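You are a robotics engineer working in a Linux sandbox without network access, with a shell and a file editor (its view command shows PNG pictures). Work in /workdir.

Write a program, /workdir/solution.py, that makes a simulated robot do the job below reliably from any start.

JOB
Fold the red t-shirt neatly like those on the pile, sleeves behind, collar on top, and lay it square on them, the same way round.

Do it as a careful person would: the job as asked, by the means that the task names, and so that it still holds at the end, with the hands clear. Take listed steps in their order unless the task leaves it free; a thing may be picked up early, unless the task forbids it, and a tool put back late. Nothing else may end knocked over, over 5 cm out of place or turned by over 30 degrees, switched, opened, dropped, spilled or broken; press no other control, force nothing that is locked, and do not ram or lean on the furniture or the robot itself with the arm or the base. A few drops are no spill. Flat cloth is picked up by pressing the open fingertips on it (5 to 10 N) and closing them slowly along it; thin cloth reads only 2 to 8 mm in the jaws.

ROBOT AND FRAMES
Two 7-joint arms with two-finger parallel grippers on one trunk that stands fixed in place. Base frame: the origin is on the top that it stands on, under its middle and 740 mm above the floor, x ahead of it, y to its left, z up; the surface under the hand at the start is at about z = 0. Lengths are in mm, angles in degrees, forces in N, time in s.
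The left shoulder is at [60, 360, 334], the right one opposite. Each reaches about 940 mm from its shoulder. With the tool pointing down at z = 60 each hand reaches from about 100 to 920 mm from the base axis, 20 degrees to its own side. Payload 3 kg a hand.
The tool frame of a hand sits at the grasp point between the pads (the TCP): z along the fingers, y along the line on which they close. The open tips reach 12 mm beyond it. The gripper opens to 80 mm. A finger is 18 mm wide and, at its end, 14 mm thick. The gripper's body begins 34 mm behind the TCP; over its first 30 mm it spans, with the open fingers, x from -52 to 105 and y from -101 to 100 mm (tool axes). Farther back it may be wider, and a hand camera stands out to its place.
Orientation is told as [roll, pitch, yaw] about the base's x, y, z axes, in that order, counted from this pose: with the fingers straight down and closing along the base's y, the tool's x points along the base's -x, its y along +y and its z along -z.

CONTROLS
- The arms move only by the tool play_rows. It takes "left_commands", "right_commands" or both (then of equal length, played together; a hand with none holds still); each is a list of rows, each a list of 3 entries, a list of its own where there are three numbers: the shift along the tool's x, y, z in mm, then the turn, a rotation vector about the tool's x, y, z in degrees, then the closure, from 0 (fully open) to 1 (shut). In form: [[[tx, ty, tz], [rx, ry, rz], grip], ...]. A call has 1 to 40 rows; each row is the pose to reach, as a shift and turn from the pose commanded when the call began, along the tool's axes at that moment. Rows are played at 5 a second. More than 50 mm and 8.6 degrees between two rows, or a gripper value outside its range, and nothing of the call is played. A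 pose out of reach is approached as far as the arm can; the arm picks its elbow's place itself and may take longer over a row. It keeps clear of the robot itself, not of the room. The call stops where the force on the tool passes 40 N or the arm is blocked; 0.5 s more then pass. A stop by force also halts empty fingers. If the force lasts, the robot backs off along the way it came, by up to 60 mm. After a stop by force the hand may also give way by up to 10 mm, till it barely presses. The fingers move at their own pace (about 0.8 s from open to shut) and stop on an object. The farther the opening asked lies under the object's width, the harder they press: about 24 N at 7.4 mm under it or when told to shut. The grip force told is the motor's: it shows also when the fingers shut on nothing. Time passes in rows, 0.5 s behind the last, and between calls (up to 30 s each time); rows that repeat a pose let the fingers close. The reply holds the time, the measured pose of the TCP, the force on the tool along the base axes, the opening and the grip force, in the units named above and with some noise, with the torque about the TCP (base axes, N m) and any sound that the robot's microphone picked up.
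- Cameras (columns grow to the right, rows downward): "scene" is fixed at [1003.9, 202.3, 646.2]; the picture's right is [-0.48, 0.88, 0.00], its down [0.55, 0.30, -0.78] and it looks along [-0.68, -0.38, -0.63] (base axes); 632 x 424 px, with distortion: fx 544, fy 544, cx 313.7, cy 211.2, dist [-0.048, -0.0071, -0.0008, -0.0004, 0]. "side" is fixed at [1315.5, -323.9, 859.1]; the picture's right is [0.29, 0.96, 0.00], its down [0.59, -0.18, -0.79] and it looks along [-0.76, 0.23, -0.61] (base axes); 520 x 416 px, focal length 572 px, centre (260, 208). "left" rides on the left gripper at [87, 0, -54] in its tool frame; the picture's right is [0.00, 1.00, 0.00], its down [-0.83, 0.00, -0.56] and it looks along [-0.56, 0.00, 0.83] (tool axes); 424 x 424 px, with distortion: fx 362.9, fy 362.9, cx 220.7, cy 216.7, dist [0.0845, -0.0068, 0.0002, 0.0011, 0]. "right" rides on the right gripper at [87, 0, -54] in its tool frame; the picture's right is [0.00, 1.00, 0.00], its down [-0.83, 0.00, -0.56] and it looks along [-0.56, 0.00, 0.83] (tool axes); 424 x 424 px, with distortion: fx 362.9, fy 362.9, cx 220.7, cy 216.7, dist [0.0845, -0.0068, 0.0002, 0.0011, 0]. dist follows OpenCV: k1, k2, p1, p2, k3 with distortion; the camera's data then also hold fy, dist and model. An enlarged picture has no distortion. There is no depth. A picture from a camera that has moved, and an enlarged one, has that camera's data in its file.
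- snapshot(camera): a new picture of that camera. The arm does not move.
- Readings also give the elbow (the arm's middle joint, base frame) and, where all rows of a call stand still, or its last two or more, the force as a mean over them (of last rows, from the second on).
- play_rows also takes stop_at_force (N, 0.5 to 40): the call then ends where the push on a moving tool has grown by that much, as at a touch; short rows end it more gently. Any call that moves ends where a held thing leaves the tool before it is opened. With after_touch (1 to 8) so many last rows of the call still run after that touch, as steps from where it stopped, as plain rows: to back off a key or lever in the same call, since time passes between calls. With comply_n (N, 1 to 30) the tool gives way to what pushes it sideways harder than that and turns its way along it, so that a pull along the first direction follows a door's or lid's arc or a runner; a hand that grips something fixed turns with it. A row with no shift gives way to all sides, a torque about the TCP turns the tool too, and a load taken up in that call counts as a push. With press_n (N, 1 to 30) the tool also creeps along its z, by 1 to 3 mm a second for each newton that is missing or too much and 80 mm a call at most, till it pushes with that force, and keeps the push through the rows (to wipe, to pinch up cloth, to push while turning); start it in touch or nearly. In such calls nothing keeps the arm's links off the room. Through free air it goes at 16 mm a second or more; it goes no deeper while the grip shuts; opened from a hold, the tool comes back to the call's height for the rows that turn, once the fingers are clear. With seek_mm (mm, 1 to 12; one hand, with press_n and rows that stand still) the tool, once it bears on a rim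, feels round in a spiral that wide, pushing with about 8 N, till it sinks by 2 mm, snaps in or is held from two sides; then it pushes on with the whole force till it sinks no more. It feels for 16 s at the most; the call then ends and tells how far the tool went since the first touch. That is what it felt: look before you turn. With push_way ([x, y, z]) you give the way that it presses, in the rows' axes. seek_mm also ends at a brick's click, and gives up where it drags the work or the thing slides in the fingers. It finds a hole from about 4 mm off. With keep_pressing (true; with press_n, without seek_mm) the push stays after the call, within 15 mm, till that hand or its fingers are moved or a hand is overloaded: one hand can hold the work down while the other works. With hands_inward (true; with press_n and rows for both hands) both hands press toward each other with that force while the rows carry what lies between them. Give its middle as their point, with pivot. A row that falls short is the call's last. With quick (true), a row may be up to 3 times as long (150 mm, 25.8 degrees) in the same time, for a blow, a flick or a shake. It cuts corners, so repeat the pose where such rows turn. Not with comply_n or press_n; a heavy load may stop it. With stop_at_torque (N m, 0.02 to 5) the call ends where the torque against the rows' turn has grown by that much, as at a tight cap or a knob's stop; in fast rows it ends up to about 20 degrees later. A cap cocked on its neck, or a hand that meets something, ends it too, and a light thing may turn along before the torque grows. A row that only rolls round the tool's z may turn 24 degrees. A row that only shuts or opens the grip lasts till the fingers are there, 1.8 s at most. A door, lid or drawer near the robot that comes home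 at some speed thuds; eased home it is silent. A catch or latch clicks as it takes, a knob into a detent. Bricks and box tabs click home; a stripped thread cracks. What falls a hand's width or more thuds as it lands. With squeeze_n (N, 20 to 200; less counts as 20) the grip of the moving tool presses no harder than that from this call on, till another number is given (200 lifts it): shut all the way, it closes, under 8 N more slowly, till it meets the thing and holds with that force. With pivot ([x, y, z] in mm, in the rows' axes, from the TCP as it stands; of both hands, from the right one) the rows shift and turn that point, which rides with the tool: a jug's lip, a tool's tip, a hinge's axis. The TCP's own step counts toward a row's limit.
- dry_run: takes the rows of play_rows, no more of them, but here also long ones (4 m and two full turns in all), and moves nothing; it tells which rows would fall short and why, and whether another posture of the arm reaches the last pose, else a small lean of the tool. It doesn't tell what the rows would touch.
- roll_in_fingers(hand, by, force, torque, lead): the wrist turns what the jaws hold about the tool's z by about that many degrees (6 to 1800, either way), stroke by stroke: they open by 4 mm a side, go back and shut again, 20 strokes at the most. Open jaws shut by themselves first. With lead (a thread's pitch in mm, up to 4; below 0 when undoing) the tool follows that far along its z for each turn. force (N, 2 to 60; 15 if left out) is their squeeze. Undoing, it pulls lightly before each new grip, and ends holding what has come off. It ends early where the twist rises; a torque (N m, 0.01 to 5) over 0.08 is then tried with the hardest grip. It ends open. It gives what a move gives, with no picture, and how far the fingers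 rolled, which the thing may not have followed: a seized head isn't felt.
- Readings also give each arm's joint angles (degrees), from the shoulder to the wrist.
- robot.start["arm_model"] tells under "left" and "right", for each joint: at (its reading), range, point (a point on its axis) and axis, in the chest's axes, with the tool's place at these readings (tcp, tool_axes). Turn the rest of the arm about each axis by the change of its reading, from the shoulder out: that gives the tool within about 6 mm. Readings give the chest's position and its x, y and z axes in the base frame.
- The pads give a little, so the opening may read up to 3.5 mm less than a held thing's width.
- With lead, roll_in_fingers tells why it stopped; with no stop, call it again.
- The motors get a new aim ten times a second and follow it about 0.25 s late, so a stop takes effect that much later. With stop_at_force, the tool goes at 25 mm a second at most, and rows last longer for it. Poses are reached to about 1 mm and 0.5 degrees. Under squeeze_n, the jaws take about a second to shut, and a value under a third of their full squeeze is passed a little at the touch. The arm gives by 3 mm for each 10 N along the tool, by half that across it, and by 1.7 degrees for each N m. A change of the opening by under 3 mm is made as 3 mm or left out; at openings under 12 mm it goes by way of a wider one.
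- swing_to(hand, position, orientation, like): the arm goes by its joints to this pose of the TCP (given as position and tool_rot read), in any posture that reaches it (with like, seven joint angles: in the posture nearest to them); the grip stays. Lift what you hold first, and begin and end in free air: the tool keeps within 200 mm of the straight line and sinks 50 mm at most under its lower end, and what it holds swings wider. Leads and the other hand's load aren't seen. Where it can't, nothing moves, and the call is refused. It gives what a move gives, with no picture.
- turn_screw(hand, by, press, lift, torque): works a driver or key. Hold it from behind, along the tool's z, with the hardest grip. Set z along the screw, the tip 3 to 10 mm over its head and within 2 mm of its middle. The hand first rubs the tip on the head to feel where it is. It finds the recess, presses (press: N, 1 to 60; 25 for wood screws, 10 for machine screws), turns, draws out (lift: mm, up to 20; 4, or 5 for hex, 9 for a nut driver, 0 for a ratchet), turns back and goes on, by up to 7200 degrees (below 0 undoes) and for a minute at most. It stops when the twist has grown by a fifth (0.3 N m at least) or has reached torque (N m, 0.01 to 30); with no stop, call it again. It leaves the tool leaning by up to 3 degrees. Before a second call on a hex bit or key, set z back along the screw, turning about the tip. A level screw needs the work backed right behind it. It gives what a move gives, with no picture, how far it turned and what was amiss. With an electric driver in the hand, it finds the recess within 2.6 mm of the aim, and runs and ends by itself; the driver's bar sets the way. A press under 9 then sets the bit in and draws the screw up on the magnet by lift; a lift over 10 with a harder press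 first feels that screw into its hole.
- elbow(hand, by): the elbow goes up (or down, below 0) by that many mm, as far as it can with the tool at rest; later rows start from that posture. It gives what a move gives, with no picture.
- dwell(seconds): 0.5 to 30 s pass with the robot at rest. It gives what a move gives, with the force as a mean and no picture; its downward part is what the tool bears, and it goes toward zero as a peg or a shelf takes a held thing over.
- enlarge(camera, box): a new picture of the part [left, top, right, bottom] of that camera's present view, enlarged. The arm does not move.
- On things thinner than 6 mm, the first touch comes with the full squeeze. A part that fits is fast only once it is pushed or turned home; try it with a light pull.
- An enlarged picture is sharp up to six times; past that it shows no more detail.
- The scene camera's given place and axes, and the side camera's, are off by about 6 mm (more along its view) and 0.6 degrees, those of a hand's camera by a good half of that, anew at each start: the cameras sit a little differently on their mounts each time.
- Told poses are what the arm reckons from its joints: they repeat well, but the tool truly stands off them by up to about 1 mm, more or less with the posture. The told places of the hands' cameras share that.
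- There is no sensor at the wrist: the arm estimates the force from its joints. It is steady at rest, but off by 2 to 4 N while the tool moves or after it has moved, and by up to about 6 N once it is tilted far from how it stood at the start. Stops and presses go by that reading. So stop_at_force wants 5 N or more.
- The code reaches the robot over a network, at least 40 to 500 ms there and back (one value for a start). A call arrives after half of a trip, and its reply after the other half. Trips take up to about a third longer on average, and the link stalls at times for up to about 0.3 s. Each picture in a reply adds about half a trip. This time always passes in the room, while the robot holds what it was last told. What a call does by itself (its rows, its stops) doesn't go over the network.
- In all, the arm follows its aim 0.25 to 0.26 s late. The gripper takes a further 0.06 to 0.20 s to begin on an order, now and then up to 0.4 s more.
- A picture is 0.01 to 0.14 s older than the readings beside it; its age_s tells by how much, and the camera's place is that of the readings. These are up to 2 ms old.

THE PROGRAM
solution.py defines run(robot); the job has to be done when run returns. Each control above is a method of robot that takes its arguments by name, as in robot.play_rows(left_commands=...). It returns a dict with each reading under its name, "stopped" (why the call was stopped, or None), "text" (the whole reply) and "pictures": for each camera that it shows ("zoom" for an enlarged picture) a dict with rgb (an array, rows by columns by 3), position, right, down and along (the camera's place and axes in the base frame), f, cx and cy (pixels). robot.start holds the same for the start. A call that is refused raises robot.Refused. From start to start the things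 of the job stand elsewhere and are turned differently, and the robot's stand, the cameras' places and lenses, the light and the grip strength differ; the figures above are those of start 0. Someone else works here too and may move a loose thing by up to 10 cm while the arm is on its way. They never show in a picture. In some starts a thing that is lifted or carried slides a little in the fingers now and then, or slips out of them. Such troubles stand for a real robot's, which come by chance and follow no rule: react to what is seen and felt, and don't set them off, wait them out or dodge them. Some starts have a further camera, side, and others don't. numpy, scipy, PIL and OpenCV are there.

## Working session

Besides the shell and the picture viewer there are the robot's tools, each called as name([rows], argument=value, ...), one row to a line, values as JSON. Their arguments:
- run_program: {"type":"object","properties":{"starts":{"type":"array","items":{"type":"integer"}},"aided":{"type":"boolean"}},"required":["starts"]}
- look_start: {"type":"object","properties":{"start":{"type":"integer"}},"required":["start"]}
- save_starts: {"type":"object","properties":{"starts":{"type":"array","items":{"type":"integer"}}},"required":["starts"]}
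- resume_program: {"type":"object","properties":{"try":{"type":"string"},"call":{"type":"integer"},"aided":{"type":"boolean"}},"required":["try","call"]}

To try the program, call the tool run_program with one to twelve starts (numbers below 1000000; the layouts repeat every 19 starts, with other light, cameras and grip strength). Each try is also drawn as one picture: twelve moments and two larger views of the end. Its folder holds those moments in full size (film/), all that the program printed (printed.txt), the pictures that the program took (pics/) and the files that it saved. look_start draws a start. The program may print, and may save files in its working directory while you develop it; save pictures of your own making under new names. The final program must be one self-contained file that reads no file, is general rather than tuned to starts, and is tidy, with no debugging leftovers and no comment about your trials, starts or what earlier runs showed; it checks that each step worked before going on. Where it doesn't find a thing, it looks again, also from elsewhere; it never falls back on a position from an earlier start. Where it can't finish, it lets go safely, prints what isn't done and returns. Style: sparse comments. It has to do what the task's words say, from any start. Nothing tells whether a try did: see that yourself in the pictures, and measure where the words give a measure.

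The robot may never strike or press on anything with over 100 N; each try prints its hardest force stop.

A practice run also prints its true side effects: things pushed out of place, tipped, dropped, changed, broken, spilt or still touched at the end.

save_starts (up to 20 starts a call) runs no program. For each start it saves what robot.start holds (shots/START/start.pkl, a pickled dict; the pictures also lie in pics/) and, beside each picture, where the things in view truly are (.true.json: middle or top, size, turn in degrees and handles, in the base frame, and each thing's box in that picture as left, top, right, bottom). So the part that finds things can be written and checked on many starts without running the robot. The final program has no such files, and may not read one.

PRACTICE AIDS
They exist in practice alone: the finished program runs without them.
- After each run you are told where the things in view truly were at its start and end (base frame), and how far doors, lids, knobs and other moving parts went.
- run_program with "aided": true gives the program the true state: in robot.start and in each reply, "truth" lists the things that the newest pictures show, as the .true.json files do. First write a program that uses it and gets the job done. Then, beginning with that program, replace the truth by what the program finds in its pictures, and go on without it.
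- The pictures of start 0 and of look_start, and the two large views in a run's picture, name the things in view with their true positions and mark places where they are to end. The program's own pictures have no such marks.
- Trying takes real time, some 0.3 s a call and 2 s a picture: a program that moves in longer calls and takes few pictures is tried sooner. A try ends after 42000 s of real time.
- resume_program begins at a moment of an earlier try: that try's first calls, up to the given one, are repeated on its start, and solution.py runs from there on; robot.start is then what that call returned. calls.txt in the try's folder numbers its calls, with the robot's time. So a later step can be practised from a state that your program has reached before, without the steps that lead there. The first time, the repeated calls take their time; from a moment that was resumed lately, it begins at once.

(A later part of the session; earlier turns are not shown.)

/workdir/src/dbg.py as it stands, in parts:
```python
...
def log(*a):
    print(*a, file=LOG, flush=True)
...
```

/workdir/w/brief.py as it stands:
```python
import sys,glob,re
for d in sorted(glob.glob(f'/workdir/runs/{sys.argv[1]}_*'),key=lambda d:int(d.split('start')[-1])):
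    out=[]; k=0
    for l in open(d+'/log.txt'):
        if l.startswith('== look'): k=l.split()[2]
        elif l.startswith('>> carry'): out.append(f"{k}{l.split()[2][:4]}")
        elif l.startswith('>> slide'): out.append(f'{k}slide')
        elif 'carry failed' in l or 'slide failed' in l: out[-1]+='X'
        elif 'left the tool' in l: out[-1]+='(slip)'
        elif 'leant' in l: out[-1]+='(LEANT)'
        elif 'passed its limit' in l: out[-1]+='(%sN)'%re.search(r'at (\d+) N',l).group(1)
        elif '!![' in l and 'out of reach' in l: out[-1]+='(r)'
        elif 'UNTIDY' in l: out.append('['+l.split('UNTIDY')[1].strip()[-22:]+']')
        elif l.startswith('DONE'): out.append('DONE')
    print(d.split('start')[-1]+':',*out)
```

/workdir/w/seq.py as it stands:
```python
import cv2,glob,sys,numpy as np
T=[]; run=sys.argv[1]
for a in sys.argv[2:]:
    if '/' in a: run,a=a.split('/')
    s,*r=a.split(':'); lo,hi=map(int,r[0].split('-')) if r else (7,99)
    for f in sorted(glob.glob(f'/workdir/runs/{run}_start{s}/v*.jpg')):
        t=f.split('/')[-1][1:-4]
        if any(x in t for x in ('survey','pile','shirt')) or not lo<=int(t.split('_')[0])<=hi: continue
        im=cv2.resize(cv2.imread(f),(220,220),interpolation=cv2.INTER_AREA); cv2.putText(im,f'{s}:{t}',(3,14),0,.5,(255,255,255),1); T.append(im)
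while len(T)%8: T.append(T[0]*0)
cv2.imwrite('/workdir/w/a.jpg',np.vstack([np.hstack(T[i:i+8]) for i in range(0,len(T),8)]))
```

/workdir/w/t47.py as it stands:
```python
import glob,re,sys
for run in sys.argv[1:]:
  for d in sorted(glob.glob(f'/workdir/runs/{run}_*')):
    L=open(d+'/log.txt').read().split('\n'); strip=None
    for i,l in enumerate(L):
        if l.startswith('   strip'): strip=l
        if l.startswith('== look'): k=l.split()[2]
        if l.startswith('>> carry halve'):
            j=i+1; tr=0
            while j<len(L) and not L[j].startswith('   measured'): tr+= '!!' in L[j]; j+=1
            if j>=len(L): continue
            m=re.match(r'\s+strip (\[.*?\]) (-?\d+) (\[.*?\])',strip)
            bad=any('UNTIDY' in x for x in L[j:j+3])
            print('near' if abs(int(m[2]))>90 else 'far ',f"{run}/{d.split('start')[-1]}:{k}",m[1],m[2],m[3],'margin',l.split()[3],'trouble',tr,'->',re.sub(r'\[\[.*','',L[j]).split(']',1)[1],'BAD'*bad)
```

run_program(starts=[94,95,96,97,98,99,101,105,106,107,109,113], aided=true)

```text
start 94: the program ran to its end; ended at 517 s after 179 calls; force stops 2, the hardest at 51 N; side effects: lm board b was pushed out of place; picture: runs/026_start94/film.png
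truly, at the start (base frame, mm): small red t-shirt middle [356.0, -17.0, 22.0], its own corners (two of the hem, then the upper outer ends) [[357.0, -73.0, 3.0], [352.0, -11.0, 2.0], [426.0, -12.0, 1.0], [233.0, -11.0, 2.0]], the middle of its top edge [342.0, 39.0, 2.0], 22% lying open; folded blue t-shirt middle [647.0, -268.0, 31.0], turned 46.0 degrees; folded green t-shirt middle [646.0, -272.0, 10.0], turned 44.0 degrees; red lead middle [507.0, -443.0, 11.0]; yellow lead middle [448.0, -384.0, 11.0]; cable board middle [456.0, -435.0, 4.0], turned -45.0 degrees; red plug middle [407.0, -514.0, 15.0], turned -45.0 degrees; yellow plug middle [377.0, -484.0, 15.0], turned -45.0 degrees; red plug middle [436.0, -544.0, 15.0], turned -45.0 degrees; yellow plug middle [347.0, -454.0, 15.0], turned -45.0 degrees
truly, at the end (base frame, mm): small red t-shirt middle [294.0, -76.0, 11.0], its own corners (two of the hem, then the upper outer ends) [[158.0, 77.0, 14.0], [453.0, 27.0, 19.0], [437.0, -196.0, 1.0], [112.0, -103.0, 9.0]], the middle of its top edge [301.0, -63.0, 2.0], 51% lying open; red plug middle [413.0, -515.0, 15.0], turned -33.0 degrees; red plug middle [377.0, -493.0, 15.0], turned -32.0 degrees; yellow plug middle [341.0, -472.0, 15.0], turned -33.0 degrees; red lead middle [460.0, -402.0, 11.0]; cable board middle [406.0, -405.0, 4.0], turned -32.0 degrees; yellow plug middle [306.0, -452.0, 15.0], turned -32.0 degrees; yellow lead middle [386.0, -358.0, 11.0]; folded blue t-shirt middle [660.0, -281.0, 31.0], turned 37.0 degrees; folded green t-shirt middle [659.0, -275.0, 10.0], turned 37.0 degrees
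Not done: the red shirt does not lie neatly folded on the pile (budget).

start 95: the program ran to its end; ended at 495 s after 187 calls; force stops 2, the hardest at 60 N; side effects: none; picture: runs/026_start95/film.png
truly, at the start (base frame, mm): small red t-shirt middle [596.0, -58.0, 22.0], its own corners (two of the hem, then the upper outer ends) [[541.0, -66.0, 3.0], [601.0, -54.0, 2.0], [610.0, -127.0, 1.0], [586.0, 64.0, 2.0]], the middle of its top edge [650.0, -38.0, 2.0], 22% lying open; yellow lead middle [395.0, -388.0, 11.0]; green lead middle [395.0, 328.0, 11.0]; cable board middle [365.0, -430.0, 4.0], turned -90.0 degrees; folded blue t-shirt middle [618.0, -447.0, 31.0], turned 1.0 degrees; red lead middle [395.0, -472.0, 11.0]; yellow plug middle [274.0, -367.0, 15.0], turned -90.0 degrees; folded green t-shirt middle [615.0, -449.0, 10.0], turned -1.0 degrees; yellow plug middle [274.0, -409.0, 15.0], turned -90.0 degrees; lead board middle [365.0, 370.0, 4.0], turned -90.0 degrees; blue lead middle [395.0, 412.0, 11.0]; green plug middle [274.0, 307.0, 15.0], turned -90.0 degrees; red plug middle [274.0, -451.0, 15.0], turned -90.0 degrees; green plug middle [274.0, 349.0, 15.0], turned -90.0 degrees; red plug middle [274.0, -493.0, 15.0], turned -90.0 degrees; blue plug middle [272.0, 391.0, 15.0], turned -90.0 degrees
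truly, at the end (base frame, mm): small red t-shirt middle [455.0, -6.0, 5.0], its own corners (two of the hem, then the upper outer ends) [[273.0, -137.0, 15.0], [281.0, 136.0, 13.0], [566.0, 162.0, 32.0], [575.0, -158.0, 24.0]], the middle of its top edge [653.0, -6.0, 8.0], 87% lying open; red lead middle [395.0, -472.0, 11.0]; blue lead middle [395.0, 412.0, 11.0]; cable board middle [365.0, -430.0, 4.0], turned -90.0 degrees; yellow lead middle [395.0, -388.0, 11.0]; red plug middle [274.0, -493.0, 15.0], turned -90.0 degrees; lead board middle [365.0, 370.0, 4.0], turned -90.0 degrees; red plug middle [274.0, -451.0, 15.0], turned -90.0 degrees; blue plug middle [272.0, 433.0, 15.0], turned -90.0 degrees; folded blue t-shirt middle [618.0, -447.0, 31.0], turned 1.0 degrees; green lead middle [395.0, 328.0, 11.0]; yellow plug middle [274.0, -409.0, 15.0], turned -90.0 degrees; blue plug middle [272.0, 391.0, 15.0], turned -90.0 degrees; folded green t-shirt middle [615.0, -449.0, 10.0], turned -1.0 degrees; yellow plug middle [274.0, -367.0, 15.0], turned -90.0 degrees; green plug middle [274.0, 349.0, 15.0], turned -90.0 degrees
Not done: the red shirt does not lie neatly folded on the pile (budget).

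start 96: the program ran to its end; ended at 588 s after 203 calls; force stops 0; side effects: none; picture: runs/026_start96/film.png
truly, at the start (base frame, mm): small red t-shirt middle [573.0, 31.0, 22.0], its own corners (two of the hem, then the upper outer ends) [[526.0, 1.0, 3.0], [576.0, 37.0, 2.0], [614.0, -26.0, 1.0], [514.0, 139.0, 2.0]], the middle of its top edge [614.0, 72.0, 2.0], 22% lying open; folded blue t-shirt middle [618.0, -347.0, 31.0], turned 1.0 degrees; folded green t-shirt middle [615.0, -349.0, 10.0], turned -1.0 degrees; yellow lead middle [395.0, -288.0, 11.0]; red lead middle [395.0, -372.0, 11.0]; cable board middle [365.0, -330.0, 4.0], turned -90.0 degrees; green lead middle [395.0, 428.0, 11.0]
truly, at the end (base frame, mm): small red t-shirt middle [329.0, -40.0, 18.0], its own corners (two of the hem, then the upper outer ends) [[243.0, -64.0, 11.0], [270.0, -35.0, 12.0], [334.0, -12.0, 17.0], [360.0, -71.0, 11.0]], the middle of its top edge [222.0, -54.0, 2.0], 25% lying open; blue lead middle [395.0, 512.0, 11.0]; green lead middle [395.0, 428.0, 11.0]; lead board middle [365.0, 470.0, 4.0], turned -90.0 degrees; red lead middle [395.0, -372.0, 11.0]; blue plug middle [272.0, 491.0, 15.0], turned -90.0 degrees; blue plug middle [272.0, 533.0, 15.0], turned -90.0 degrees; green plug middle [274.0, 449.0, 15.0], turned -90.0 degrees; green plug middle [274.0, 407.0, 15.0], turned -90.0 degrees; red plug middle [274.0, -393.0, 15.0], turned -90.0 degrees; cable board middle [365.0, -330.0, 4.0], turned -90.0 degrees; red plug middle [274.0, -351.0, 15.0], turned -90.0 degrees; yellow lead middle [395.0, -288.0, 11.0]; folded blue t-shirt middle [618.0, -347.0, 31.0], turned 1.0 degrees; folded green t-shirt middle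 [615.0, -349.0, 10.0], turned -1.0 degrees; yellow plug middle [274.0, -309.0, 15.0], turned -90.0 degrees
Not done: the red shirt does not lie neatly folded on the pile (budget).

start 97: the program ran to its end; ended at 534 s after 234 calls; force stops 5, the hardest at 64 N; side effects: none; picture: runs/026_start97/film.png
truly, at the start (base frame, mm): small red t-shirt middle [326.0, 18.0, 22.0], its own corners (two of the hem, then the upper outer ends) [[320.0, -37.0, 3.0], [323.0, 25.0, 2.0], [396.0, 15.0, 1.0], [204.0, 39.0, 2.0]], the middle of its top edge [319.0, 76.0, 2.0], 22% lying open; folded blue t-shirt middle [647.0, -268.0, 31.0], turned 46.0 degrees; folded green t-shirt middle [646.0, -272.0, 10.0], turned 44.0 degrees; yellow lead middle [448.0, -384.0, 11.0]; red lead middle [507.0, -443.0, 11.0]; cable board middle [456.0, -435.0, 4.0], turned -45.0 degrees
truly, at the end (base frame, mm): small red t-shirt middle [666.0, -272.0, 54.0], its own corners (two of the hem, then the upper outer ends) [[587.0, -229.0, 50.0], [652.0, -182.0, 50.0], [726.0, -204.0, 50.0], [611.0, -268.0, 50.0]], the middle of its top edge [612.0, -186.0, 47.0], 27% lying open; red plug middle [407.0, -514.0, 15.0], turned -45.0 degrees; red plug middle [436.0, -544.0, 15.0], turned -45.0 degrees; yellow plug middle [377.0, -484.0, 15.0], turned -45.0 degrees; yellow plug middle [347.0, -455.0, 15.0], turned -45.0 degrees; cable board middle [456.0, -435.0, 4.0], turned -45.0 degrees; red lead middle [507.0, -443.0, 11.0]; yellow lead middle [447.0, -384.0, 11.0]; folded blue t-shirt middle [646.0, -272.0, 31.0], turned 44.0 degrees; folded green t-shirt middle [668.0, -294.0, 10.0], turned 43.0 degrees
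Not done: the red shirt does not lie neatly folded on the pile (budget).

start 98: the program ran to its end; ended at 437 s after 163 calls; force stops 0; side effects: none; picture: runs/026_start98/film.png
truly, at the start (base frame, mm): small red t-shirt middle [569.0, -19.0, 22.0], its own corners (two of the hem, then the upper outer ends) [[519.0, -44.0, 3.0], [573.0, -13.0, 2.0], [604.0, -80.0, 1.0], [521.0, 94.0, 2.0]], the middle of its top edge [614.0, 17.0, 2.0], 22% lying open; folded blue t-shirt middle [568.0, -447.0, 31.0], turned 1.0 degrees; folded green t-shirt middle [565.0, -449.0, 10.0], turned -1.0 degrees; green lead middle [345.0, 328.0, 11.0]; yellow lead middle [345.0, -388.0, 11.0]; blue lead middle [345.0, 412.0, 11.0]
truly, at the end (base frame, mm): small red t-shirt middle [567.0, -443.0, 55.0], its own corners (two of the hem, then the upper outer ends) [[526.0, -356.0, 52.0], [606.0, -346.0, 56.0], [650.0, -447.0, 65.0], [513.0, -441.0, 55.0]], the middle of its top edge [580.0, -338.0, 51.0], 26% lying open; red lead middle [345.0, -472.0, 11.0]; folded blue t-shirt middle [568.0, -447.0, 31.0], turned 1.0 degrees; blue lead middle [345.0, 412.0, 11.0]; yellow lead middle [345.0, -388.0, 11.0]; folded green t-shirt middle [565.0, -449.0, 10.0], turned -1.0 degrees; cable board middle [315.0, -430.0, 4.0], turned -90.0 degrees; lead board middle [315.0, 370.0, 4.0], turned -90.0 degrees; green lead middle [345.0, 328.0, 11.0]; red plug middle [224.0, -493.0, 15.0], turned -90.0 degrees; red plug middle [224.0, -451.0, 15.0], turned -90.0 degrees; blue plug middle [222.0, 433.0, 15.0], turned -90.0 degrees; yellow plug middle [224.0, -409.0, 15.0], turned -90.0 degrees; blue plug middle [222.0, 391.0, 15.0], turned -90.0 degrees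; yellow plug middle [224.0, -367.0, 15.0], turned -90.0 degrees; green plug middle [224.0, 349.0, 15.0], turned -90.0 degrees

start 99: the program ran to its end; ended at 354 s after 153 calls; force stops 1, the hardest at 51 N; side effects: none; picture: runs/026_start99/film.png
truly, at the start (base frame, mm): small red t-shirt middle [557.0, -6.0, 22.0], its own corners (two of the hem, then the upper outer ends) [[502.0, -11.0, 3.0], [563.0, -2.0, 2.0], [567.0, -76.0, 1.0], [555.0, 117.0, 2.0]], the middle of its top edge [612.0, 11.0, 2.0], 22% lying open; folded blue t-shirt middle [618.0, -397.0, 31.0], turned 1.0 degrees; folded green t-shirt middle [615.0, -399.0, 10.0], turned -1.0 degrees; green lead middle [395.0, 378.0, 11.0]; yellow lead middle [395.0, -338.0, 11.0]; lead board middle [365.0, 420.0, 4.0], turned -90.0 degrees; green plug middle [274.0, 357.0, 15.0], turned -90.0 degrees; blue lead middle [395.0, 462.0, 11.0]; red lead middle [395.0, -422.0, 11.0]; green plug middle [274.0, 399.0, 15.0], turned -90.0 degrees; cable board middle [365.0, -380.0, 4.0], turned -90.0 degrees; blue plug middle [272.0, 441.0, 15.0], turned -90.0 degrees; blue plug middle [272.0, 483.0, 15.0], turned -90.0 degrees; yellow plug middle [274.0, -317.0, 15.0], turned -90.0 degrees; yellow plug middle [274.0, -359.0, 15.0], turned -90.0 degrees
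truly, at the end (base frame, mm): small red t-shirt middle [615.0, -402.0, 54.0], its own corners (two of the hem, then the upper outer ends) [[590.0, -322.0, 54.0], [664.0, -331.0, 56.0], [621.0, -377.0, 52.0], [519.0, -380.0, 46.0]], the middle of its top edge [624.0, -290.0, 43.0], 28% lying open; blue lead middle [395.0, 462.0, 11.0]; red lead middle [395.0, -422.0, 11.0]; lead board middle [365.0, 420.0, 4.0], turned -90.0 degrees; green lead middle [395.0, 378.0, 11.0]; cable board middle [365.0, -380.0, 4.0], turned -90.0 degrees; blue plug middle [272.0, 483.0, 15.0], turned -90.0 degrees; red plug middle [274.0, -443.0, 15.0], turned -90.0 degrees; blue plug middle [272.0, 441.0, 15.0], turned -90.0 degrees; yellow lead middle [395.0, -338.0, 11.0]; red plug middle [274.0, -401.0, 15.0], turned -90.0 degrees; green plug middle [274.0, 399.0, 15.0], turned -90.0 degrees; folded blue t-shirt middle [618.0, -397.0, 31.0], turned 1.0 degrees; yellow plug middle [274.0, -359.0, 15.0], turned -90.0 degrees; folded green t-shirt middle [615.0, -399.0, 10.0], turned -1.0 degrees; green plug middle [274.0, 357.0, 15.0], turned -90.0 degrees

start 101: the program ran to its end; ended at 367 s after 158 calls; force stops 1, the hardest at 52 N; side effects: none; picture: runs/026_start101/film.png
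truly, at the start (base frame, mm): small red t-shirt middle [547.0, -208.0, 22.0], its own corners (two of the hem, then the upper outer ends) [[501.0, -239.0, 3.0], [550.0, -202.0, 2.0], [590.0, -264.0, 1.0], [485.0, -102.0, 2.0]], the middle of its top edge [587.0, -166.0, 2.0], 22% lying open; yellow lead middle [345.0, -488.0, 11.0]; folded blue t-shirt middle [568.0, -547.0, 31.0], turned 1.0 degrees; folded green t-shirt middle [565.0, -549.0, 10.0], turned -1.0 degrees; cable board middle [315.0, -530.0, 4.0], turned -90.0 degrees; red lead middle [345.0, -572.0, 11.0]; yellow plug middle [224.0, -467.0, 15.0], turned -90.0 degrees; yellow plug middle [224.0, -509.0, 15.0], turned -90.0 degrees; red plug middle [224.0, -551.0, 15.0], turned -90.0 degrees
truly, at the end (base frame, mm): small red t-shirt middle [562.0, -551.0, 54.0], its own corners (two of the hem, then the upper outer ends) [[540.0, -468.0, 51.0], [593.0, -473.0, 52.0], [593.0, -547.0, 51.0], [482.0, -556.0, 54.0]], the middle of its top edge [557.0, -438.0, 43.0], 28% lying open; yellow lead middle [345.0, -488.0, 11.0]; folded blue t-shirt middle [568.0, -547.0, 31.0], turned 1.0 degrees; red lead middle [345.0, -572.0, 11.0]; cable board middle [315.0, -530.0, 4.0], turned -90.0 degrees; folded green t-shirt middle [565.0, -549.0, 10.0], turned -1.0 degrees; yellow plug middle [224.0, -509.0, 15.0], turned -90.0 degrees; yellow plug middle [224.0, -467.0, 15.0], turned -90.0 degrees; blue lead middle [345.0, 312.0, 11.0]; red plug middle [224.0, -551.0, 15.0], turned -90.0 degrees; red plug middle [224.0, -593.0, 15.0], turned -90.0 degrees; blue plug middle [222.0, 333.0, 15.0], turned -90.0 degrees; lead board middle [315.0, 270.0, 4.0], turned -90.0 degrees; green lead middle [345.0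, 228.0, 11.0]; blue plug middle [222.0, 291.0, 15.0], turned -90.0 degrees; green plug middle [224.0, 249.0, 15.0], turned -90.0 degrees

start 105: the program ran to its end; ended at 450 s after 184 calls; force stops 4, the hardest at 68 N; side effects: none; picture: runs/026_start105/film.png
truly, at the start (base frame, mm): small red t-shirt middle [337.0, 8.0, 22.0], its own corners (two of the hem, then the upper outer ends) [[335.0, -47.0, 3.0], [333.0, 15.0, 2.0], [407.0, 11.0, 1.0], [214.0, 20.0, 2.0]], the middle of its top edge [325.0, 65.0, 2.0], 22% lying open; folded blue t-shirt middle [659.0, -278.0, 31.0], turned 47.0 degrees; folded green t-shirt middle [658.0, -282.0, 10.0], turned 44.0 degrees; yellow lead middle [448.0, -384.0, 11.0]; red lead middle [507.0, -443.0, 11.0]; cable board middle [456.0, -435.0, 4.0], turned -45.0 degrees; yellow plug middle [348.0, -454.0, 15.0], turned -45.0 degrees; yellow plug middle [377.0, -484.0, 15.0], turned -45.0 degrees; red plug middle [407.0, -514.0, 15.0], turned -45.0 degrees; red plug middle [437.0, -543.0, 15.0], turned -45.0 degrees
truly, at the end (base frame, mm): small red t-shirt middle [662.0, -288.0, 54.0], its own corners (two of the hem, then the upper outer ends) [[577.0, -268.0, 51.0], [625.0, -201.0, 49.0], [676.0, -262.0, 50.0], [632.0, -316.0, 50.0]], the middle of its top edge [576.0, -212.0, 43.0], 28% lying open; red plug middle [407.0, -514.0, 15.0], turned -45.0 degrees; red plug middle [437.0, -543.0, 15.0], turned -45.0 degrees; yellow plug middle [377.0, -484.0, 15.0], turned -45.0 degrees; yellow plug middle [348.0, -454.0, 15.0], turned -45.0 degrees; cable board middle [456.0, -435.0, 4.0], turned -45.0 degrees; red lead middle [507.0, -443.0, 11.0]; yellow lead middle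 [448.0, -384.0, 11.0]; folded blue t-shirt middle [659.0, -278.0, 31.0], turned 47.0 degrees; folded green t-shirt middle [658.0, -282.0, 10.0], turned 44.0 degrees

start 106: the program ran to its end; ended at 499 s after 179 calls; force stops 0; side effects: none; picture: runs/026_start106/film.png
truly, at the start (base frame, mm): small red t-shirt middle [576.0, -29.0, 22.0], its own corners (two of the hem, then the upper outer ends) [[529.0, -59.0, 3.0], [579.0, -23.0, 2.0], [616.0, -86.0, 1.0], [518.0, 79.0, 2.0]], the middle of its top edge [617.0, 12.0, 2.0], 22% lying open; green lead middle [395.0, 378.0, 11.0]; lead board middle [365.0, 420.0, 4.0], turned -90.0 degrees; green plug middle [274.0, 357.0, 15.0], turned -90.0 degrees; blue lead middle [395.0, 462.0, 11.0]; yellow lead middle [395.0, -338.0, 11.0]; folded blue t-shirt middle [618.0, -397.0, 31.0], turned 1.0 degrees; green plug middle [274.0, 399.0, 15.0], turned -90.0 degrees; folded green t-shirt middle [615.0, -399.0, 10.0], turned -1.0 degrees; blue plug middle [272.0, 441.0, 15.0], turned -90.0 degrees; cable board middle [365.0, -380.0, 4.0], turned -90.0 degrees; red lead middle [395.0, -422.0, 11.0]; yellow plug middle [274.0, -317.0, 15.0], turned -90.0 degrees; blue plug middle [272.0, 483.0, 15.0], turned -90.0 degrees; yellow plug middle [274.0, -359.0, 15.0], turned -90.0 degrees
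truly, at the end (base frame, mm): small red t-shirt middle [536.0, 70.0, 12.0], its own corners (two of the hem, then the upper outer ends) [[540.0, -202.0, 18.0], [490.0, 70.0, 33.0], [584.0, 221.0, 1.0], [538.0, 36.0, 1.0]], the middle of its top edge [512.0, 220.0, 2.0], 38% lying open; blue lead middle [395.0, 462.0, 11.0]; red lead middle [395.0, -422.0, 11.0]; lead board middle [365.0, 420.0, 4.0], turned -90.0 degrees; green lead middle [395.0, 378.0, 11.0]; cable board middle [365.0, -380.0, 4.0], turned -90.0 degrees; blue plug middle [272.0, 483.0, 15.0], turned -90.0 degrees; red plug middle [274.0, -443.0, 15.0], turned -90.0 degrees; yellow lead middle [395.0, -338.0, 11.0]; blue plug middle [272.0, 441.0, 15.0], turned -90.0 degrees; red plug middle [274.0, -401.0, 15.0], turned -90.0 degrees; green plug middle [274.0, 399.0, 15.0], turned -90.0 degrees; folded blue t-shirt middle [618.0, -397.0, 31.0], turned 1.0 degrees; yellow plug middle [274.0, -359.0, 15.0], turned -90.0 degrees; folded green t-shirt middle [615.0, -399.0, 10.0], turned -1.0 degrees; green plug middle [274.0, 357.0, 15.0], turned -90.0 degrees
Not done: the red shirt does not lie neatly folded on the pile (budget).

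start 107: the program ran to its end; ended at 505 s after 186 calls; force stops 0; side effects: none; picture: runs/026_start107/film.png
truly, at the start (base frame, mm): small red t-shirt middle [567.0, -66.0, 22.0], its own corners (two of the hem, then the upper outer ends) [[514.0, -82.0, 3.0], [572.0, -61.0, 2.0], [591.0, -132.0, 1.0], [540.0, 54.0, 2.0]], the middle of its top edge [618.0, -38.0, 2.0], 22% lying open; folded blue t-shirt middle [572.0, -468.0, 31.0], turned 1.0 degrees; folded green t-shirt middle [569.0, -470.0, 10.0], turned -2.0 degrees; green lead middle [345.0, 328.0, 11.0]; yellow lead middle [345.0, -388.0, 11.0]; blue lead middle [345.0, 412.0, 11.0]; red lead middle [345.0, -472.0, 11.0]; lead board middle [315.0, 370.0, 4.0], turned -90.0 degrees; cable board middle [315.0, -430.0, 4.0], turned -90.0 degrees
truly, at the end (base frame, mm): small red t-shirt middle [569.0, -469.0, 54.0], its own corners (two of the hem, then the upper outer ends) [[527.0, -412.0, 56.0], [609.0, -402.0, 49.0], [576.0, -406.0, 47.0], [482.0, -467.0, 44.0]], the middle of its top edge [565.0, -357.0, 43.0], 29% lying open; red lead middle [345.0, -472.0, 11.0]; folded blue t-shirt middle [572.0, -468.0, 31.0], turned 1.0 degrees; blue lead middle [345.0, 412.0, 11.0]; yellow lead middle [345.0, -388.0, 11.0]; folded green t-shirt middle [569.0, -470.0, 10.0], turned -2.0 degrees; cable board middle [315.0, -430.0, 4.0], turned -90.0 degrees; lead board middle [315.0, 370.0, 4.0], turned -90.0 degrees; green lead middle [345.0, 328.0, 11.0]; red plug middle [224.0, -451.0, 15.0], turned -90.0 degrees; blue plug middle [222.0, 433.0, 15.0], turned -90.0 degrees; yellow plug middle [224.0, -409.0, 15.0], turned -90.0 degrees; blue plug middle [222.0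, 391.0, 15.0], turned -90.0 degrees; yellow plug middle [224.0, -367.0, 15.0], turned -90.0 degrees; green plug middle [224.0, 349.0, 15.0], turned -90.0 degrees; green plug middle [224.0, 307.0, 15.0], turned -90.0 degrees

start 109: the program ran to its end; ended at 403 s after 163 calls; force stops 2, the hardest at 49 N; side effects: none; picture: runs/026_start109/film.png
truly, at the start (base frame, mm): small red t-shirt middle [590.0, -123.0, 22.0], its own corners (two of the hem, then the upper outer ends) [[553.0, -164.0, 3.0], [591.0, -116.0, 2.0], [644.0, -166.0, 1.0], [503.0, -35.0, 2.0]], the middle of its top edge [618.0, -72.0, 2.0], 22% lying open; folded blue t-shirt middle [618.0, -506.0, 31.0], turned -1.0 degrees; folded green t-shirt middle [616.0, -507.0, 10.0], turned -4.0 degrees; yellow lead middle [395.0, -438.0, 11.0]; red lead middle [395.0, -522.0, 11.0]; cable board middle [365.0, -480.0, 4.0], turned -90.0 degrees; green lead middle [395.0, 278.0, 11.0]; yellow plug middle [274.0, -417.0, 15.0], turned -90.0 degrees; yellow plug middle [274.0, -459.0, 15.0], turned -90.0 degrees
truly, at the end (base frame, mm): small red t-shirt middle [620.0, -509.0, 54.0], its own corners (two of the hem, then the upper outer ends) [[597.0, -428.0, 49.0], [681.0, -428.0, 47.0], [583.0, -483.0, 54.0], [651.0, -490.0, 56.0]], the middle of its top edge [641.0, -396.0, 43.0], 28% lying open; red lead middle [395.0, -522.0, 11.0]; yellow lead middle [395.0, -438.0, 11.0]; cable board middle [365.0, -480.0, 4.0], turned -90.0 degrees; blue lead middle [395.0, 362.0, 11.0]; yellow plug middle [274.0, -459.0, 15.0], turned -90.0 degrees; folded blue t-shirt middle [618.0, -506.0, 31.0], turned -1.0 degrees; yellow plug middle [274.0, -417.0, 15.0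], turned -90.0 degrees; folded green t-shirt middle [616.0, -507.0, 10.0], turned -4.0 degrees; blue plug middle [272.0, 383.0, 15.0], turned -90.0 degrees; lead board middle [365.0, 320.0, 4.0], turned -90.0 degrees; blue plug middle [272.0, 341.0, 15.0], turned -90.0 degrees; green lead middle [395.0, 278.0, 11.0]; green plug middle [274.0, 299.0, 15.0], turned -90.0 degrees; green plug middle [274.0, 257.0, 15.0], turned -90.0 degrees

start 113: the program ran to its end; ended at 600 s after 237 calls; force stops 2, the hardest at 55 N; side effects: none; picture: runs/026_start113/film.png
truly, at the start (base frame, mm): small red t-shirt middle [356.0, -17.0, 22.0], its own corners (two of the hem, then the upper outer ends) [[357.0, -73.0, 3.0], [352.0, -11.0, 2.0], [426.0, -12.0, 1.0], [233.0, -11.0, 2.0]], the middle of its top edge [342.0, 39.0, 2.0], 22% lying open; folded blue t-shirt middle [647.0, -268.0, 31.0], turned 46.0 degrees; folded green t-shirt middle [646.0, -272.0, 10.0], turned 44.0 degrees; yellow lead middle [448.0, -384.0, 11.0]; red lead middle [507.0, -443.0, 11.0]; cable board middle [456.0, -435.0, 4.0], turned -45.0 degrees; yellow plug middle [377.0, -484.0, 15.0], turned -45.0 degrees; red plug middle [407.0, -514.0, 15.0], turned -45.0 degrees
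truly, at the end (base frame, mm): small red t-shirt middle [648.0, -274.0, 53.0], its own corners (two of the hem, then the upper outer ends) [[565.0, -239.0, 53.0], [619.0, -167.0, 51.0], [702.0, -197.0, 51.0], [627.0, -356.0, 55.0]], the middle of its top edge [564.0, -196.0, 43.0], 29% lying open; red plug middle [407.0, -514.0, 15.0], turned -45.0 degrees; red plug middle [436.0, -544.0, 15.0], turned -45.0 degrees; yellow plug middle [377.0, -484.0, 15.0], turned -45.0 degrees; yellow plug middle [347.0, -454.0, 15.0], turned -45.0 degrees; cable board middle [456.0, -435.0, 4.0], turned -45.0 degrees; red lead middle [507.0, -443.0, 11.0]; yellow lead middle [448.0, -384.0, 11.0]; folded blue t-shirt middle [647.0, -272.0, 31.0], turned 45.0 degrees; folded green t-shirt middle [647.0, -273.0, 10.0], turned 43.0 degrees
```

```bash
cd /workdir; python w/brief.py 026; python w/t47.py 026; python w/seq.py 026 94:5-40 95:5-40 96:5-40 106:5-40
```

```text
94: 5hang 6hang 7ends(48N) 8shouX 9corn 10shou(r)(r)(r)(r)(r)(r)(r)(r)(r)(r)X 11corn(r)(r)(r)(r)(r)(r)X(r) 12hang 13ends 14shou(51N) 15swap
95: 5hang 6hang 7shou(r)(r)(r)(r)(r)(r)X(r)(r)(r) 8corn(60N) 9swap 10hem 12hem 14shou 15hem 17hem(51N) 19shou 20corn
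96: 5hang 6hang 7ends 8corn 9shou 10corn 11shou 12swap 13hem(r) 15shou 16hem 18hem 20fold 21fold 22fold 23halv [lded shirt is not neat]
97: 5hang 6hang 7ends(47N) 8swap 9hem 11hem 13shou(r)(r)(r) 14fold(51N)(64N) 15fold 16halv(40N)X 17halv(40N)X 18halv(LEANT)(LEANT) 20slide 22stac [lded shirt is not neat]
98: 5hang 6hang 7ends 8shou(r) 9swap 10hem 12fold 13fold 14halv(r) 16slide 18stac DONE
99: 5hang 6hang 7ends(51N) 8shou 9hem 11fold 12fold(r)(r)(r) 13halv 15slide 17stac DONE
101: 5hang 6hang 7shou 8corn 9swap 10hem 12fold 14fold(52N) 15halv 17slide 19stac DONE
105: 5hang 6hang 7hang 8shou 9swap(59N) 10hem(49N)(r)(r)(r) 12fold(68N)(46N) 13fold 14halv 16slide 18stac DONE
106: 5hang 6hang 7ends 8shou(r)(r)(r)X 9corn 10hem(r)(r)(r)X 11hem 13fold 14fold 15slide 16halv [lded shirt is not neat] 18hang 19hang
107: 5hang 6hang 7ends 8shou 9shou(slip)X 10corn 12swap 13hem 15fold 17fold 18halv 20slide 22stac DONE
109: 5hang 6hang 7ends 8hem(48N) 10swap(49N) 11hem 13fold 14fold 15halv 17slide 19stac DONE
113: 5hang 6hang 7hang 8shou 9hang 10shou 12corn 13hem 15foldX [ed while it was folded] 17hem 19shou(55N) 20fold 21fold(51N) 22halv 24slide 26stac DONE
far  026/101:15 [416, -64] -22 [181, 433] margin 19 trouble 0 ->  159 [185, 228] 0.918 bulge 6 True 3184.0  
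far  026/105:14 [339, -89] -45 [187, 439] margin -2 trouble 0 ->  135 [192, 232] 0.909 bulge 2 True 3136.0  
far  026/106:16 [402, 8] -38 [197, 428] margin 6 trouble 0 ->  140 [204, 231] 0.865 bulge 11 True 2784.0  BAD
far  026/107:18 [400, -29] -19 [197, 431] margin 16 trouble 0 ->  159 [201, 228] 0.896 bulge 9 True 2944.0  
far  026/109:15 [425, -55] -17 [190, 437] margin 17 trouble 0 ->  166 [200, 227] 0.887 bulge 6 True 2716.0  
far  026/113:22 [394, -57] -44 [208, 440] margin 15 trouble 0 ->  135 [199, 233] 0.882 bulge 4 True 2464.0  
far  026/96:23 [455, -32] 7 [162, 424] margin 17 trouble 0 ->  -174 [186, 219] 0.878 bulge 5 True 2712.0  BAD
far  026/97:16 [392, -66] -48 [196, 437] margin 19 trouble 2 ->  132 [195, 432] 0.907 bulge 4 False 0.0  
far  026/97:17 [393, -67] -48 [195, 432] margin 17 trouble 2 ->  132 [195, 433] 0.906 bulge 5 False 0.0  
far  026/97:18 [392, -67] -48 [195, 433] margin 17 trouble 2 ->  128 [199, 214] 0.901 bulge 4 True 2728.0  
far  026/98:14 [395, -41] -28 [180, 434] margin 17 trouble 1 ->  152 [186, 215] 0.889 bulge 5 True 2640.0  
far  026/99:13 [469, 21] 11 [185, 431] margin 19 trouble 0 ->  -165 [189, 231] 0.912 bulge 4 True 3192.0  
```

View /workdir/w/a.jpg

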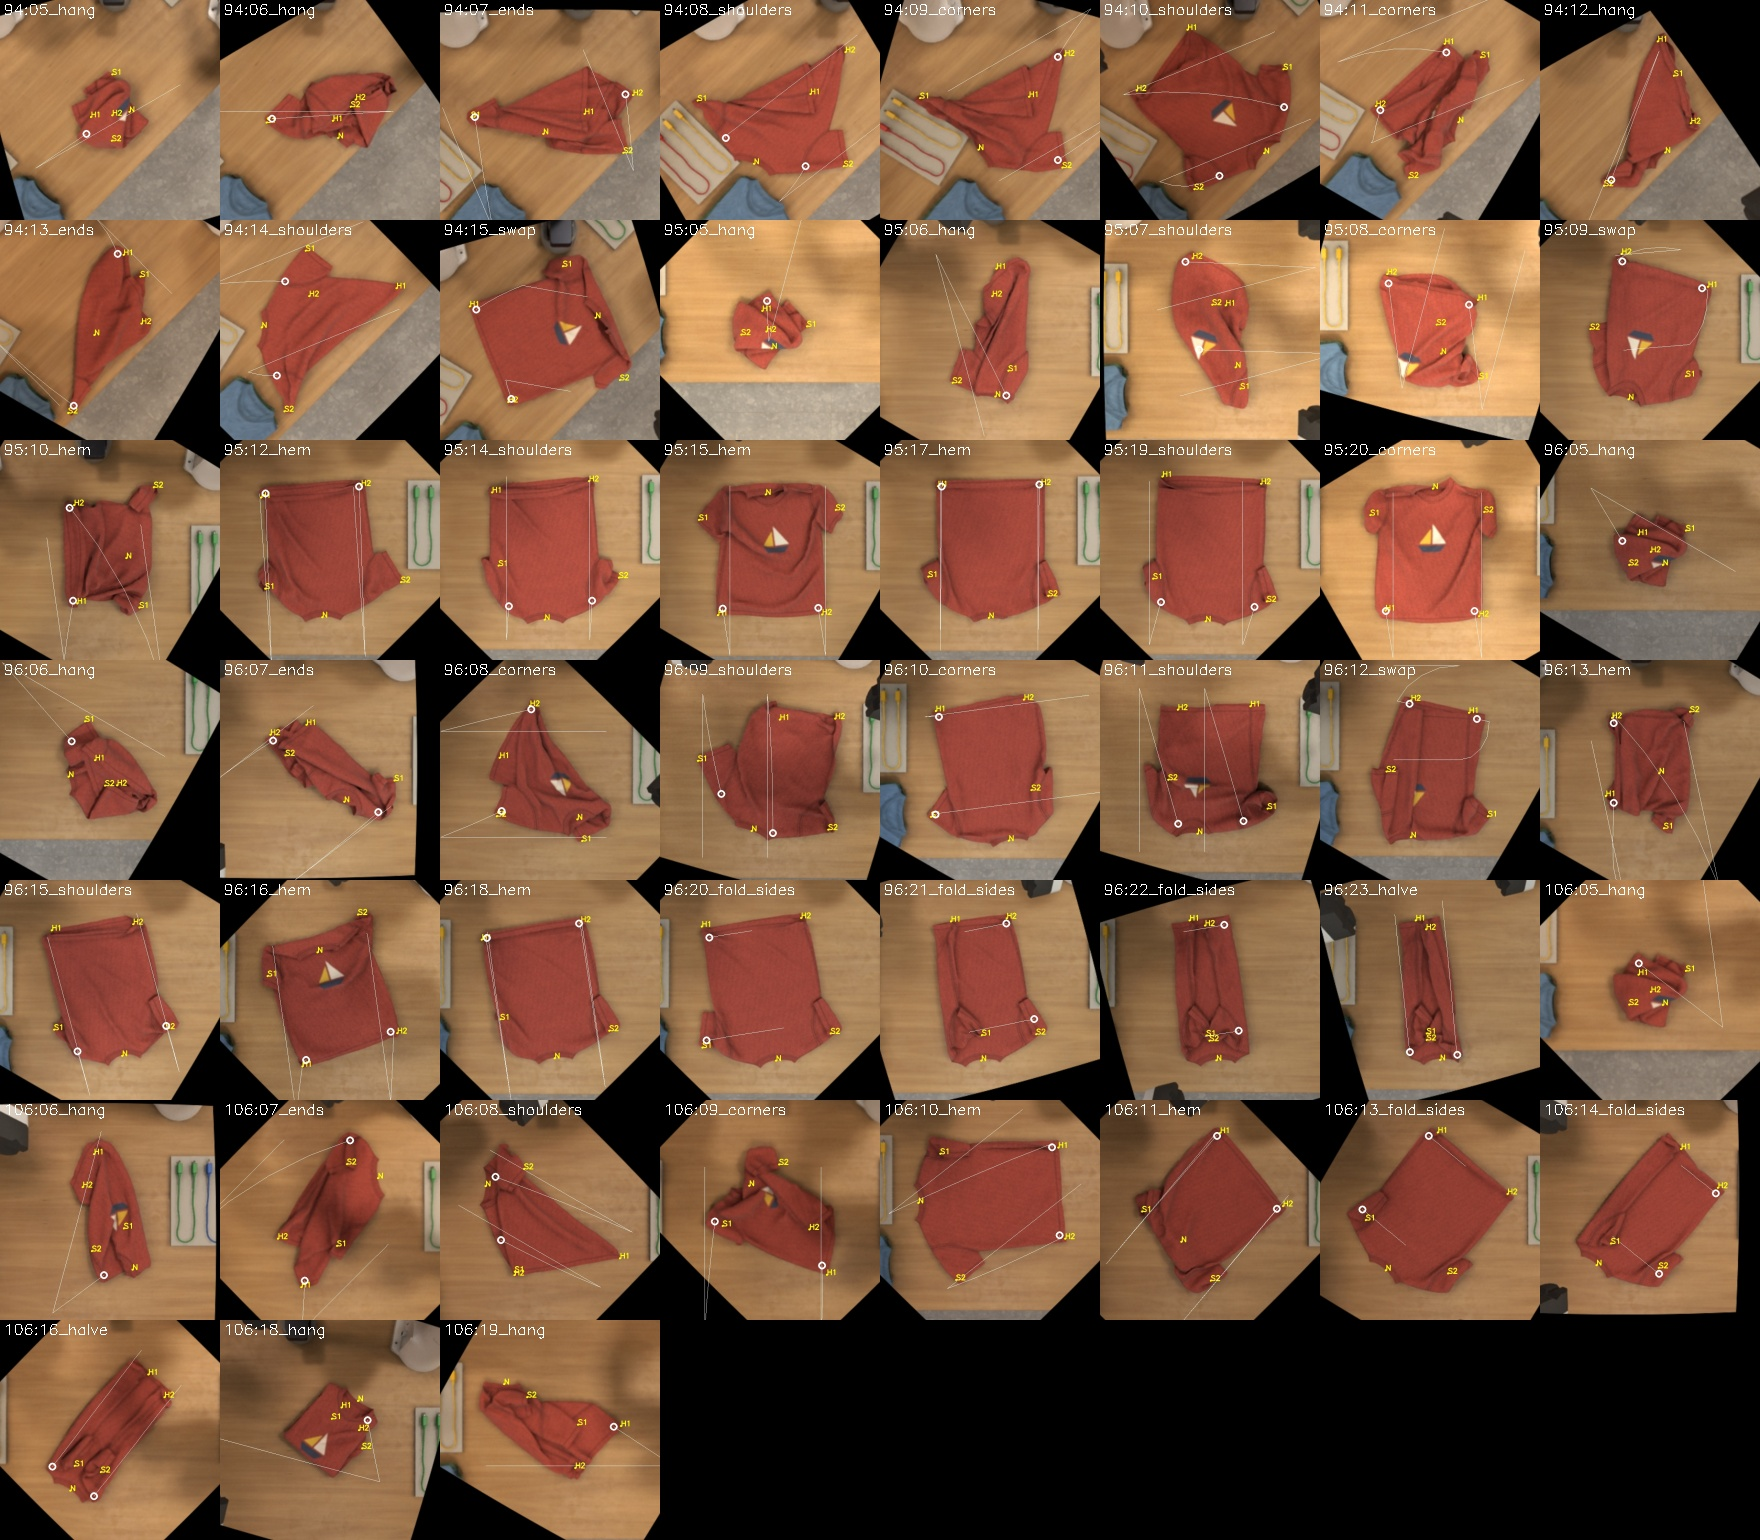

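```bash
cd /workdir; cat > w/show.sh <<'EOF'
#!/bin/bash
run=$1; shift
for a in "$@"; do echo "## $a"; awk -v k="== look ${a#*:} " 'index($0,k){f=1;print;next} f&&/== look/{exit} f' /workdir/runs/${run}_start${a%:*}/log.txt | sed 's/ out of reach, approached as far as the arm can/ OOR/g; s/ (1 is at the shoulder)//g' | cut -c1-${W:-300}; done
EOF
chmod +x w/show.sh; w/show.sh 026 94:7 94:8 97:16 97:17 97:18; python w/lays.py 026 | grep '^hem'
```

```text
## 94:7
== look 7 shirt call37 t91 0.48 51.0
>> carry ends 12 {'r': [[334, -306, 14, -78, 22], [322, -394, 21, -64, 22]], 'l': [[268, 132, 14, -81, 10], [153, 15, 21, -62, 2]]}
 #38 travel n13 R921 t103.0 l[268, 132] z99.7 w31.0 F-1 r[334, -306] z99.4 w31.5 F0 
 #39 pinch n6 R950 t105.6 l[268, 131] z23.0 w30.0 F-2 r[334, -306] z22.9 w28.5 F1 
 #40 press n5 R980 t107.4 l[268, 133] z15.5 w30.0 F17 r[333, -304] z17.6 w28.3 F-0 
 #41 press n3 R1017 t109.2 r[333, -304] z16.7 w28.5 F7 
 #42 pinch n6 R1036 t110.2 l[269, 133] z16.2 w14.1 F2 r[333, -304] z16.9 w14.5 F12 !!['stopped in row 2 (right hand): the force on the tool passed its limit at 48 N (the readings are from after the stop); the commanded pose is now the measured one']
 #43 pinch n5 R1068 t112.0 l[288, 136] z21.9 w2.2 F-0 r[353, -300] z22.8 w3.1 F0 
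 #44 carry n12 R1123 t115.2 l[435, 151] z350.0 w2.2 F-2 r[578, -269] z351.5 w3.1 F0 
 #45 carry n4 R1166 t117.5 l[434, 150] z349.5 w2.2 F-2 r[577, -269] z350.5 w3.1 F-0 
 #46 carry n17 R1271 t121.9 l[153, 15] z21.4 w2.2 F-0 r[324, -394] z19.7 w3.1 F1 
 #47 let_go n10 R1324 t124.7 l[137, 10] z97.6 w30.3 F-1 r[309, -400] z96.4 w30.1 F-0 
 #48 travel n16 R1335 t129.4 l[431, 500] z259.8 w80.0 F-0 r[421, -214] z553.9 w80.0 F0 
## 94:8
== look 8 shirt call49 t129 0.65 38.0
>> carry shoulders 9 {'l': [[498, -92, 14, 62, 0], [321, 196, 21, 34, 16]], 'r': [[416, -324, 14, 71, 5], [126, 46, 21, 50, 18]]}
 #50 travel n22 R1365 t139.5 l[498, -92] z99.4 w30.4 F0 r[417, -323] z100.5 w28.9 F-0 
 #51 pinch n6 R1383 t141.4 l[498, -92] z23.5 w30.4 F-1 r[417, -324] z23.0 w28.9 F-2 
 #52 press n5 R1448 t143.7 l[499, -93] z14.2 w29.4 F8 r[417, -324] z20.7 w28.6 F6 
 #53 pinch n6 R1504 t145.6 l[480, -86] z16.2 w2.9 F-1 r[398, -318] z24.0 w0.0 F-1 
 #54 let_go n10 R1560 t148.4 r[412, -324] z100.6 w30.0 F-1 
 #55 pinch n6 R1593 t150.3 r[413, -322] z22.4 w37.9 F-1 
 #56 press n5 R1626 t152.0 r[413, -322] z20.7 w37.6 F7 
 #57 pinch n6 R1672 t154.0 r[389, -314] z23.7 w0.0 F-1 
 #58 let_go n10 R1729 t156.8 r[403, -319] z99.6 w30.1 F0 
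 #59 pinch n6 R1774 t158.7 r[409, -321] z24.5 w46.0 F4 
 #60 press n5 R1815 t160.5 r[409, -322] z23.9 w46.0 F9 
 #61 pinch n6 R1857 t162.4 r[380, -312] z26.0 w0.0 F-1 
 #62 let_go n10 R1907 t165.2 r[395, -316] z102.5 w30.3 F-1 
 #63 let_go n10 R1963 t168.3 l[480, -86] z92.7 w29.8 F-2 r[394, -317] z178.0 w30.3 F0 
 !! carry failed
 #64 travel n16 R1976 t172.2 l[430, 500] z259.9 w80.0 F-1 r[357, -106] z554.8 w79.3 F-3 
## 97:16
== look 16 shirt call140 t366 0.54 37.0
   strip [392, -66] -48 [196, 437] 0.915 [[-87, 89], [-95, 93], [-92, 97], [-97, 96], [-92, 94]]
>> carry halve 19 {'l': [[569, -154, 14, -138, -7], [315, 134, 33, -138, -4]], 'r': [[459, -254, 14, 43, -1], [200, 31, 33, 42, -4]]}
 #141 travel n19 R3845 t371.3 l[568, -155] z101.6 w29.3 F-1 r[462, -254] z101.0 w29.3 F0 
 #142 approach elbow[331, 231, 462] R3848 t372.2 l[568, -155] z101.6 w29.3 F-1 ['left hand OOR: row 1']
 #143 approach elbow[160, -288, 636] R3852 t373.5 r[463, -254] z101.2 w29.3 F-0 ['right hand OOR: row 1']
 #144 pinch n6 R3875 t375.9 l[571, -154] z52.1 w29.4 F1 r[459, -254] z45.5 w29.3 F-1 !!['stopped in row 5 (left hand): the force on the tool passed its limit at 40 N (the readings are from after the stop); the commanded pose is now the measured one']
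 #145 let_go n10 R3922 t378.9 l[571, -155] z128.1 w29.5 F-0 r[459, -254] z121.8 w30.2 F-0 
 !! carry failed
 #146 rise elbow[292, 196, 495] R3927 t381.0 l[571, -155] z128.0 w29.5 F-0 ['left hand OOR: row 1']
 #147 travel n10 R3935 t383.8 l[331, -120] z384.6 w78.5 F2 r[430, -500] z260.0 w78.4 F-0 
## 97:17
== look 17 shirt call148 t384 0.54 36.0
   measured [393, -67] 132 [195, 432] 0.907 bulge 4 False 0.0 [[-95, 88], [-97, 90], [-96, 94], [-90, 90]]
   strip [393, -67] -48 [195, 432] 0.907 [[-85, 90], [-92, 93], [-90, 96], [-96, 96], [-88, 92]]
>> carry halve 17 {'l': [[562, -151, 14, -138, -7], [319, 127, 33, -138, -4]], 'r': [[454, -249, 14, 43, -1], [206, 27, 33, 42, -4]]}
 #151 rise elbow[-3, -438, 645] R3948 t386.2 r[430, -500] z260.1 w78.4 F-0 ['right hand OOR: row 1']
 #152 travel n10 R3956 t389.2 l[561, -151] z99.8 w39.6 F0 r[454, -249] z100.0 w39.3 F0 
 #153 pinch n6 R3975 t391.8 l[564, -151] z49.7 w39.2 F5 r[454, -249] z40.0 w39.3 F-1 !!['stopped in row 5 (left hand): the force on the tool passed its limit at 40 N (the readings are from after the stop); the commanded pose is now the measured one']
 #154 let_go n10 R4031 t395.1 l[564, -152] z125.1 w38.1 F0 r[454, -249] z116.1 w38.4 F-2 
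 !! carry failed
 #155 rise elbow[298, 207, 497] R4038 t397.0 l[564, -152] z125.5 w38.1 F1 ['left hand OOR: row 1']
 #156 travel n10 R4048 t399.8 l[331, -123] z386.7 w79.0 F1 r[430, -500] z260.0 w78.5 F-1 
## 97:18
== look 18 shirt call157 t400 0.54 35.0
   measured [392, -67] 132 [195, 433] 0.906 bulge 5 False 0.0 [[-93, 88], [-96, 91], [-96, 94], [-91, 88]]
   strip [392, -67] -48 [195, 433] 0.906 [[-85, 91], [-92, 94], [-90, 97], [-96, 95], [-89, 93]]
>> carry halve 17 {'l': [[560, -149, 14, -138, -7], [324, 122, 33, -138, -4]], 'r': [[451, -248, 14, 41, -1], [209, 21, 33, 42, -4]]}
 #160 rise elbow[-3, -438, 645] R4060 t402.2 r[430, -500] z260.0 w78.5 F-1 ['right hand OOR: row 1']
 #161 travel n10 R4069 t404.8 l[559, -147] z97.8 w46.9 F1 r[451, -248] z99.5 w45.6 F0 
 #162 pinch n6 R4098 t407.8 l[560, -150] z29.3 w46.5 F14 r[451, -247] z23.7 w45.6 F2 
 #163 press n5 R4142 t409.5 l[560, -150] z29.6 w46.5 F10 r[451, -247] z17.5 w45.6 F5 
 #164 press n3 R4178 t410.8 r[451, -247] z16.8 w45.6 F11 !!['the right forearm leant on something, up to 11 N']
 #165 pinch n6 R4210 t411.8 l[556, -146] z23.6 w9.7 F0 r[450, -244] z17.8 w13.0 F4 !!['the right forearm leant on something, up to 6 N', 'stopped in row 3 (left hand): the arm was blocked (arm near the other arm); the commanded pose is now the measured one']
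 #166 pinch n5 R4266 t414.1 l[540, -127] z36.8 w2.4 F1 r[431, -224] z22.6 w4.3 F1 
 #167 carry n17 R4392 t418.6 l[324, 122] z33.4 w2.4 F1 r[209, 21] z31.4 w4.3 F2 
 #168 let_go n10 R4488 t422.4 l[301, 149] z109.5 w46.3 F1 r[186, 47] z106.8 w46.2 F-1 
 #169 rise elbow[132, 388, 651] R4498 t423.8 l[301, 148] z109.5 w46.3 F1 ['left hand OOR: row 1']
 #170 rise elbow[47, -237, 636] R4502 t425.0 r[186, 47] z106.8 w46.2 F1 ['right hand OOR: row 1']
 #171 travel n34 R4523 t432.5 l[267, -48] z383.1 w79.9 F3 r[429, -499] z264.0 w79.9 F-1 
hem 026/101:12 0.46 14 47 turn 3 span 276 room 19 -> fold
hem 026/105:12 0.51 -4 31 turn 1 span 278 room 2 -> fold
hem 026/106:13 0.46 -3 46 turn -1 span 278 room 10 -> fold
hem 026/107:15 0.49 0 46 turn 0 span 276 room 18 -> fold
hem 026/109:10 0.54 -5 32 turn 0 span 280 room 24 UP -> swap
hem 026/109:13 0.61 -1 43 turn -2 span 276 room 21 -> fold
hem 026/113:15 0.53 -3 51 turn -1 span 274 room -6 -> fold
hem 026/113:19 0.57 -5 61 turn -1 span 276 room -4 cuff -> shou
hem 026/95:12 0.35 2 61 turn 4 span 276 room 21 side shoulder hemcov topcov width cuff -> hem
hem 026/95:14 0.33 -1 54 turn 2 span 274 room 23 hemcov cuff -> shou
hem 026/95:17 0.42 3 19 turn -1 span 278 room 20 shoulder hemcov topcov cuff -> hem
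hem 026/95:19 0.5 -2 42 turn 2 span 284 room 24 cuff -> shou
hem 026/96:15 0.26 3 35 turn -1 span 275 room 24 side shoulder hemcov topcov cuff -> shou
hem 026/96:18 0.4 -3 19 turn -2 span 278 room 27 shoulder hemcov topcov cuff -> hem
hem 026/96:20 0.46 6 43 turn -1 span 276 room 23 -> fold
hem 026/97:11 0.34 15 63 turn 1 span 276 room -4 side hemcov width -> hem
hem 026/97:13 0.37 -6 63 turn -1 span 274 room -5 hemcov cuff -> shou
hem 026/98:12 0.46 9 48 turn 2 span 276 room 18 -> fold
hem 026/99:11 0.52 1 36 turn 1 span 275 room 25 -> fold
```

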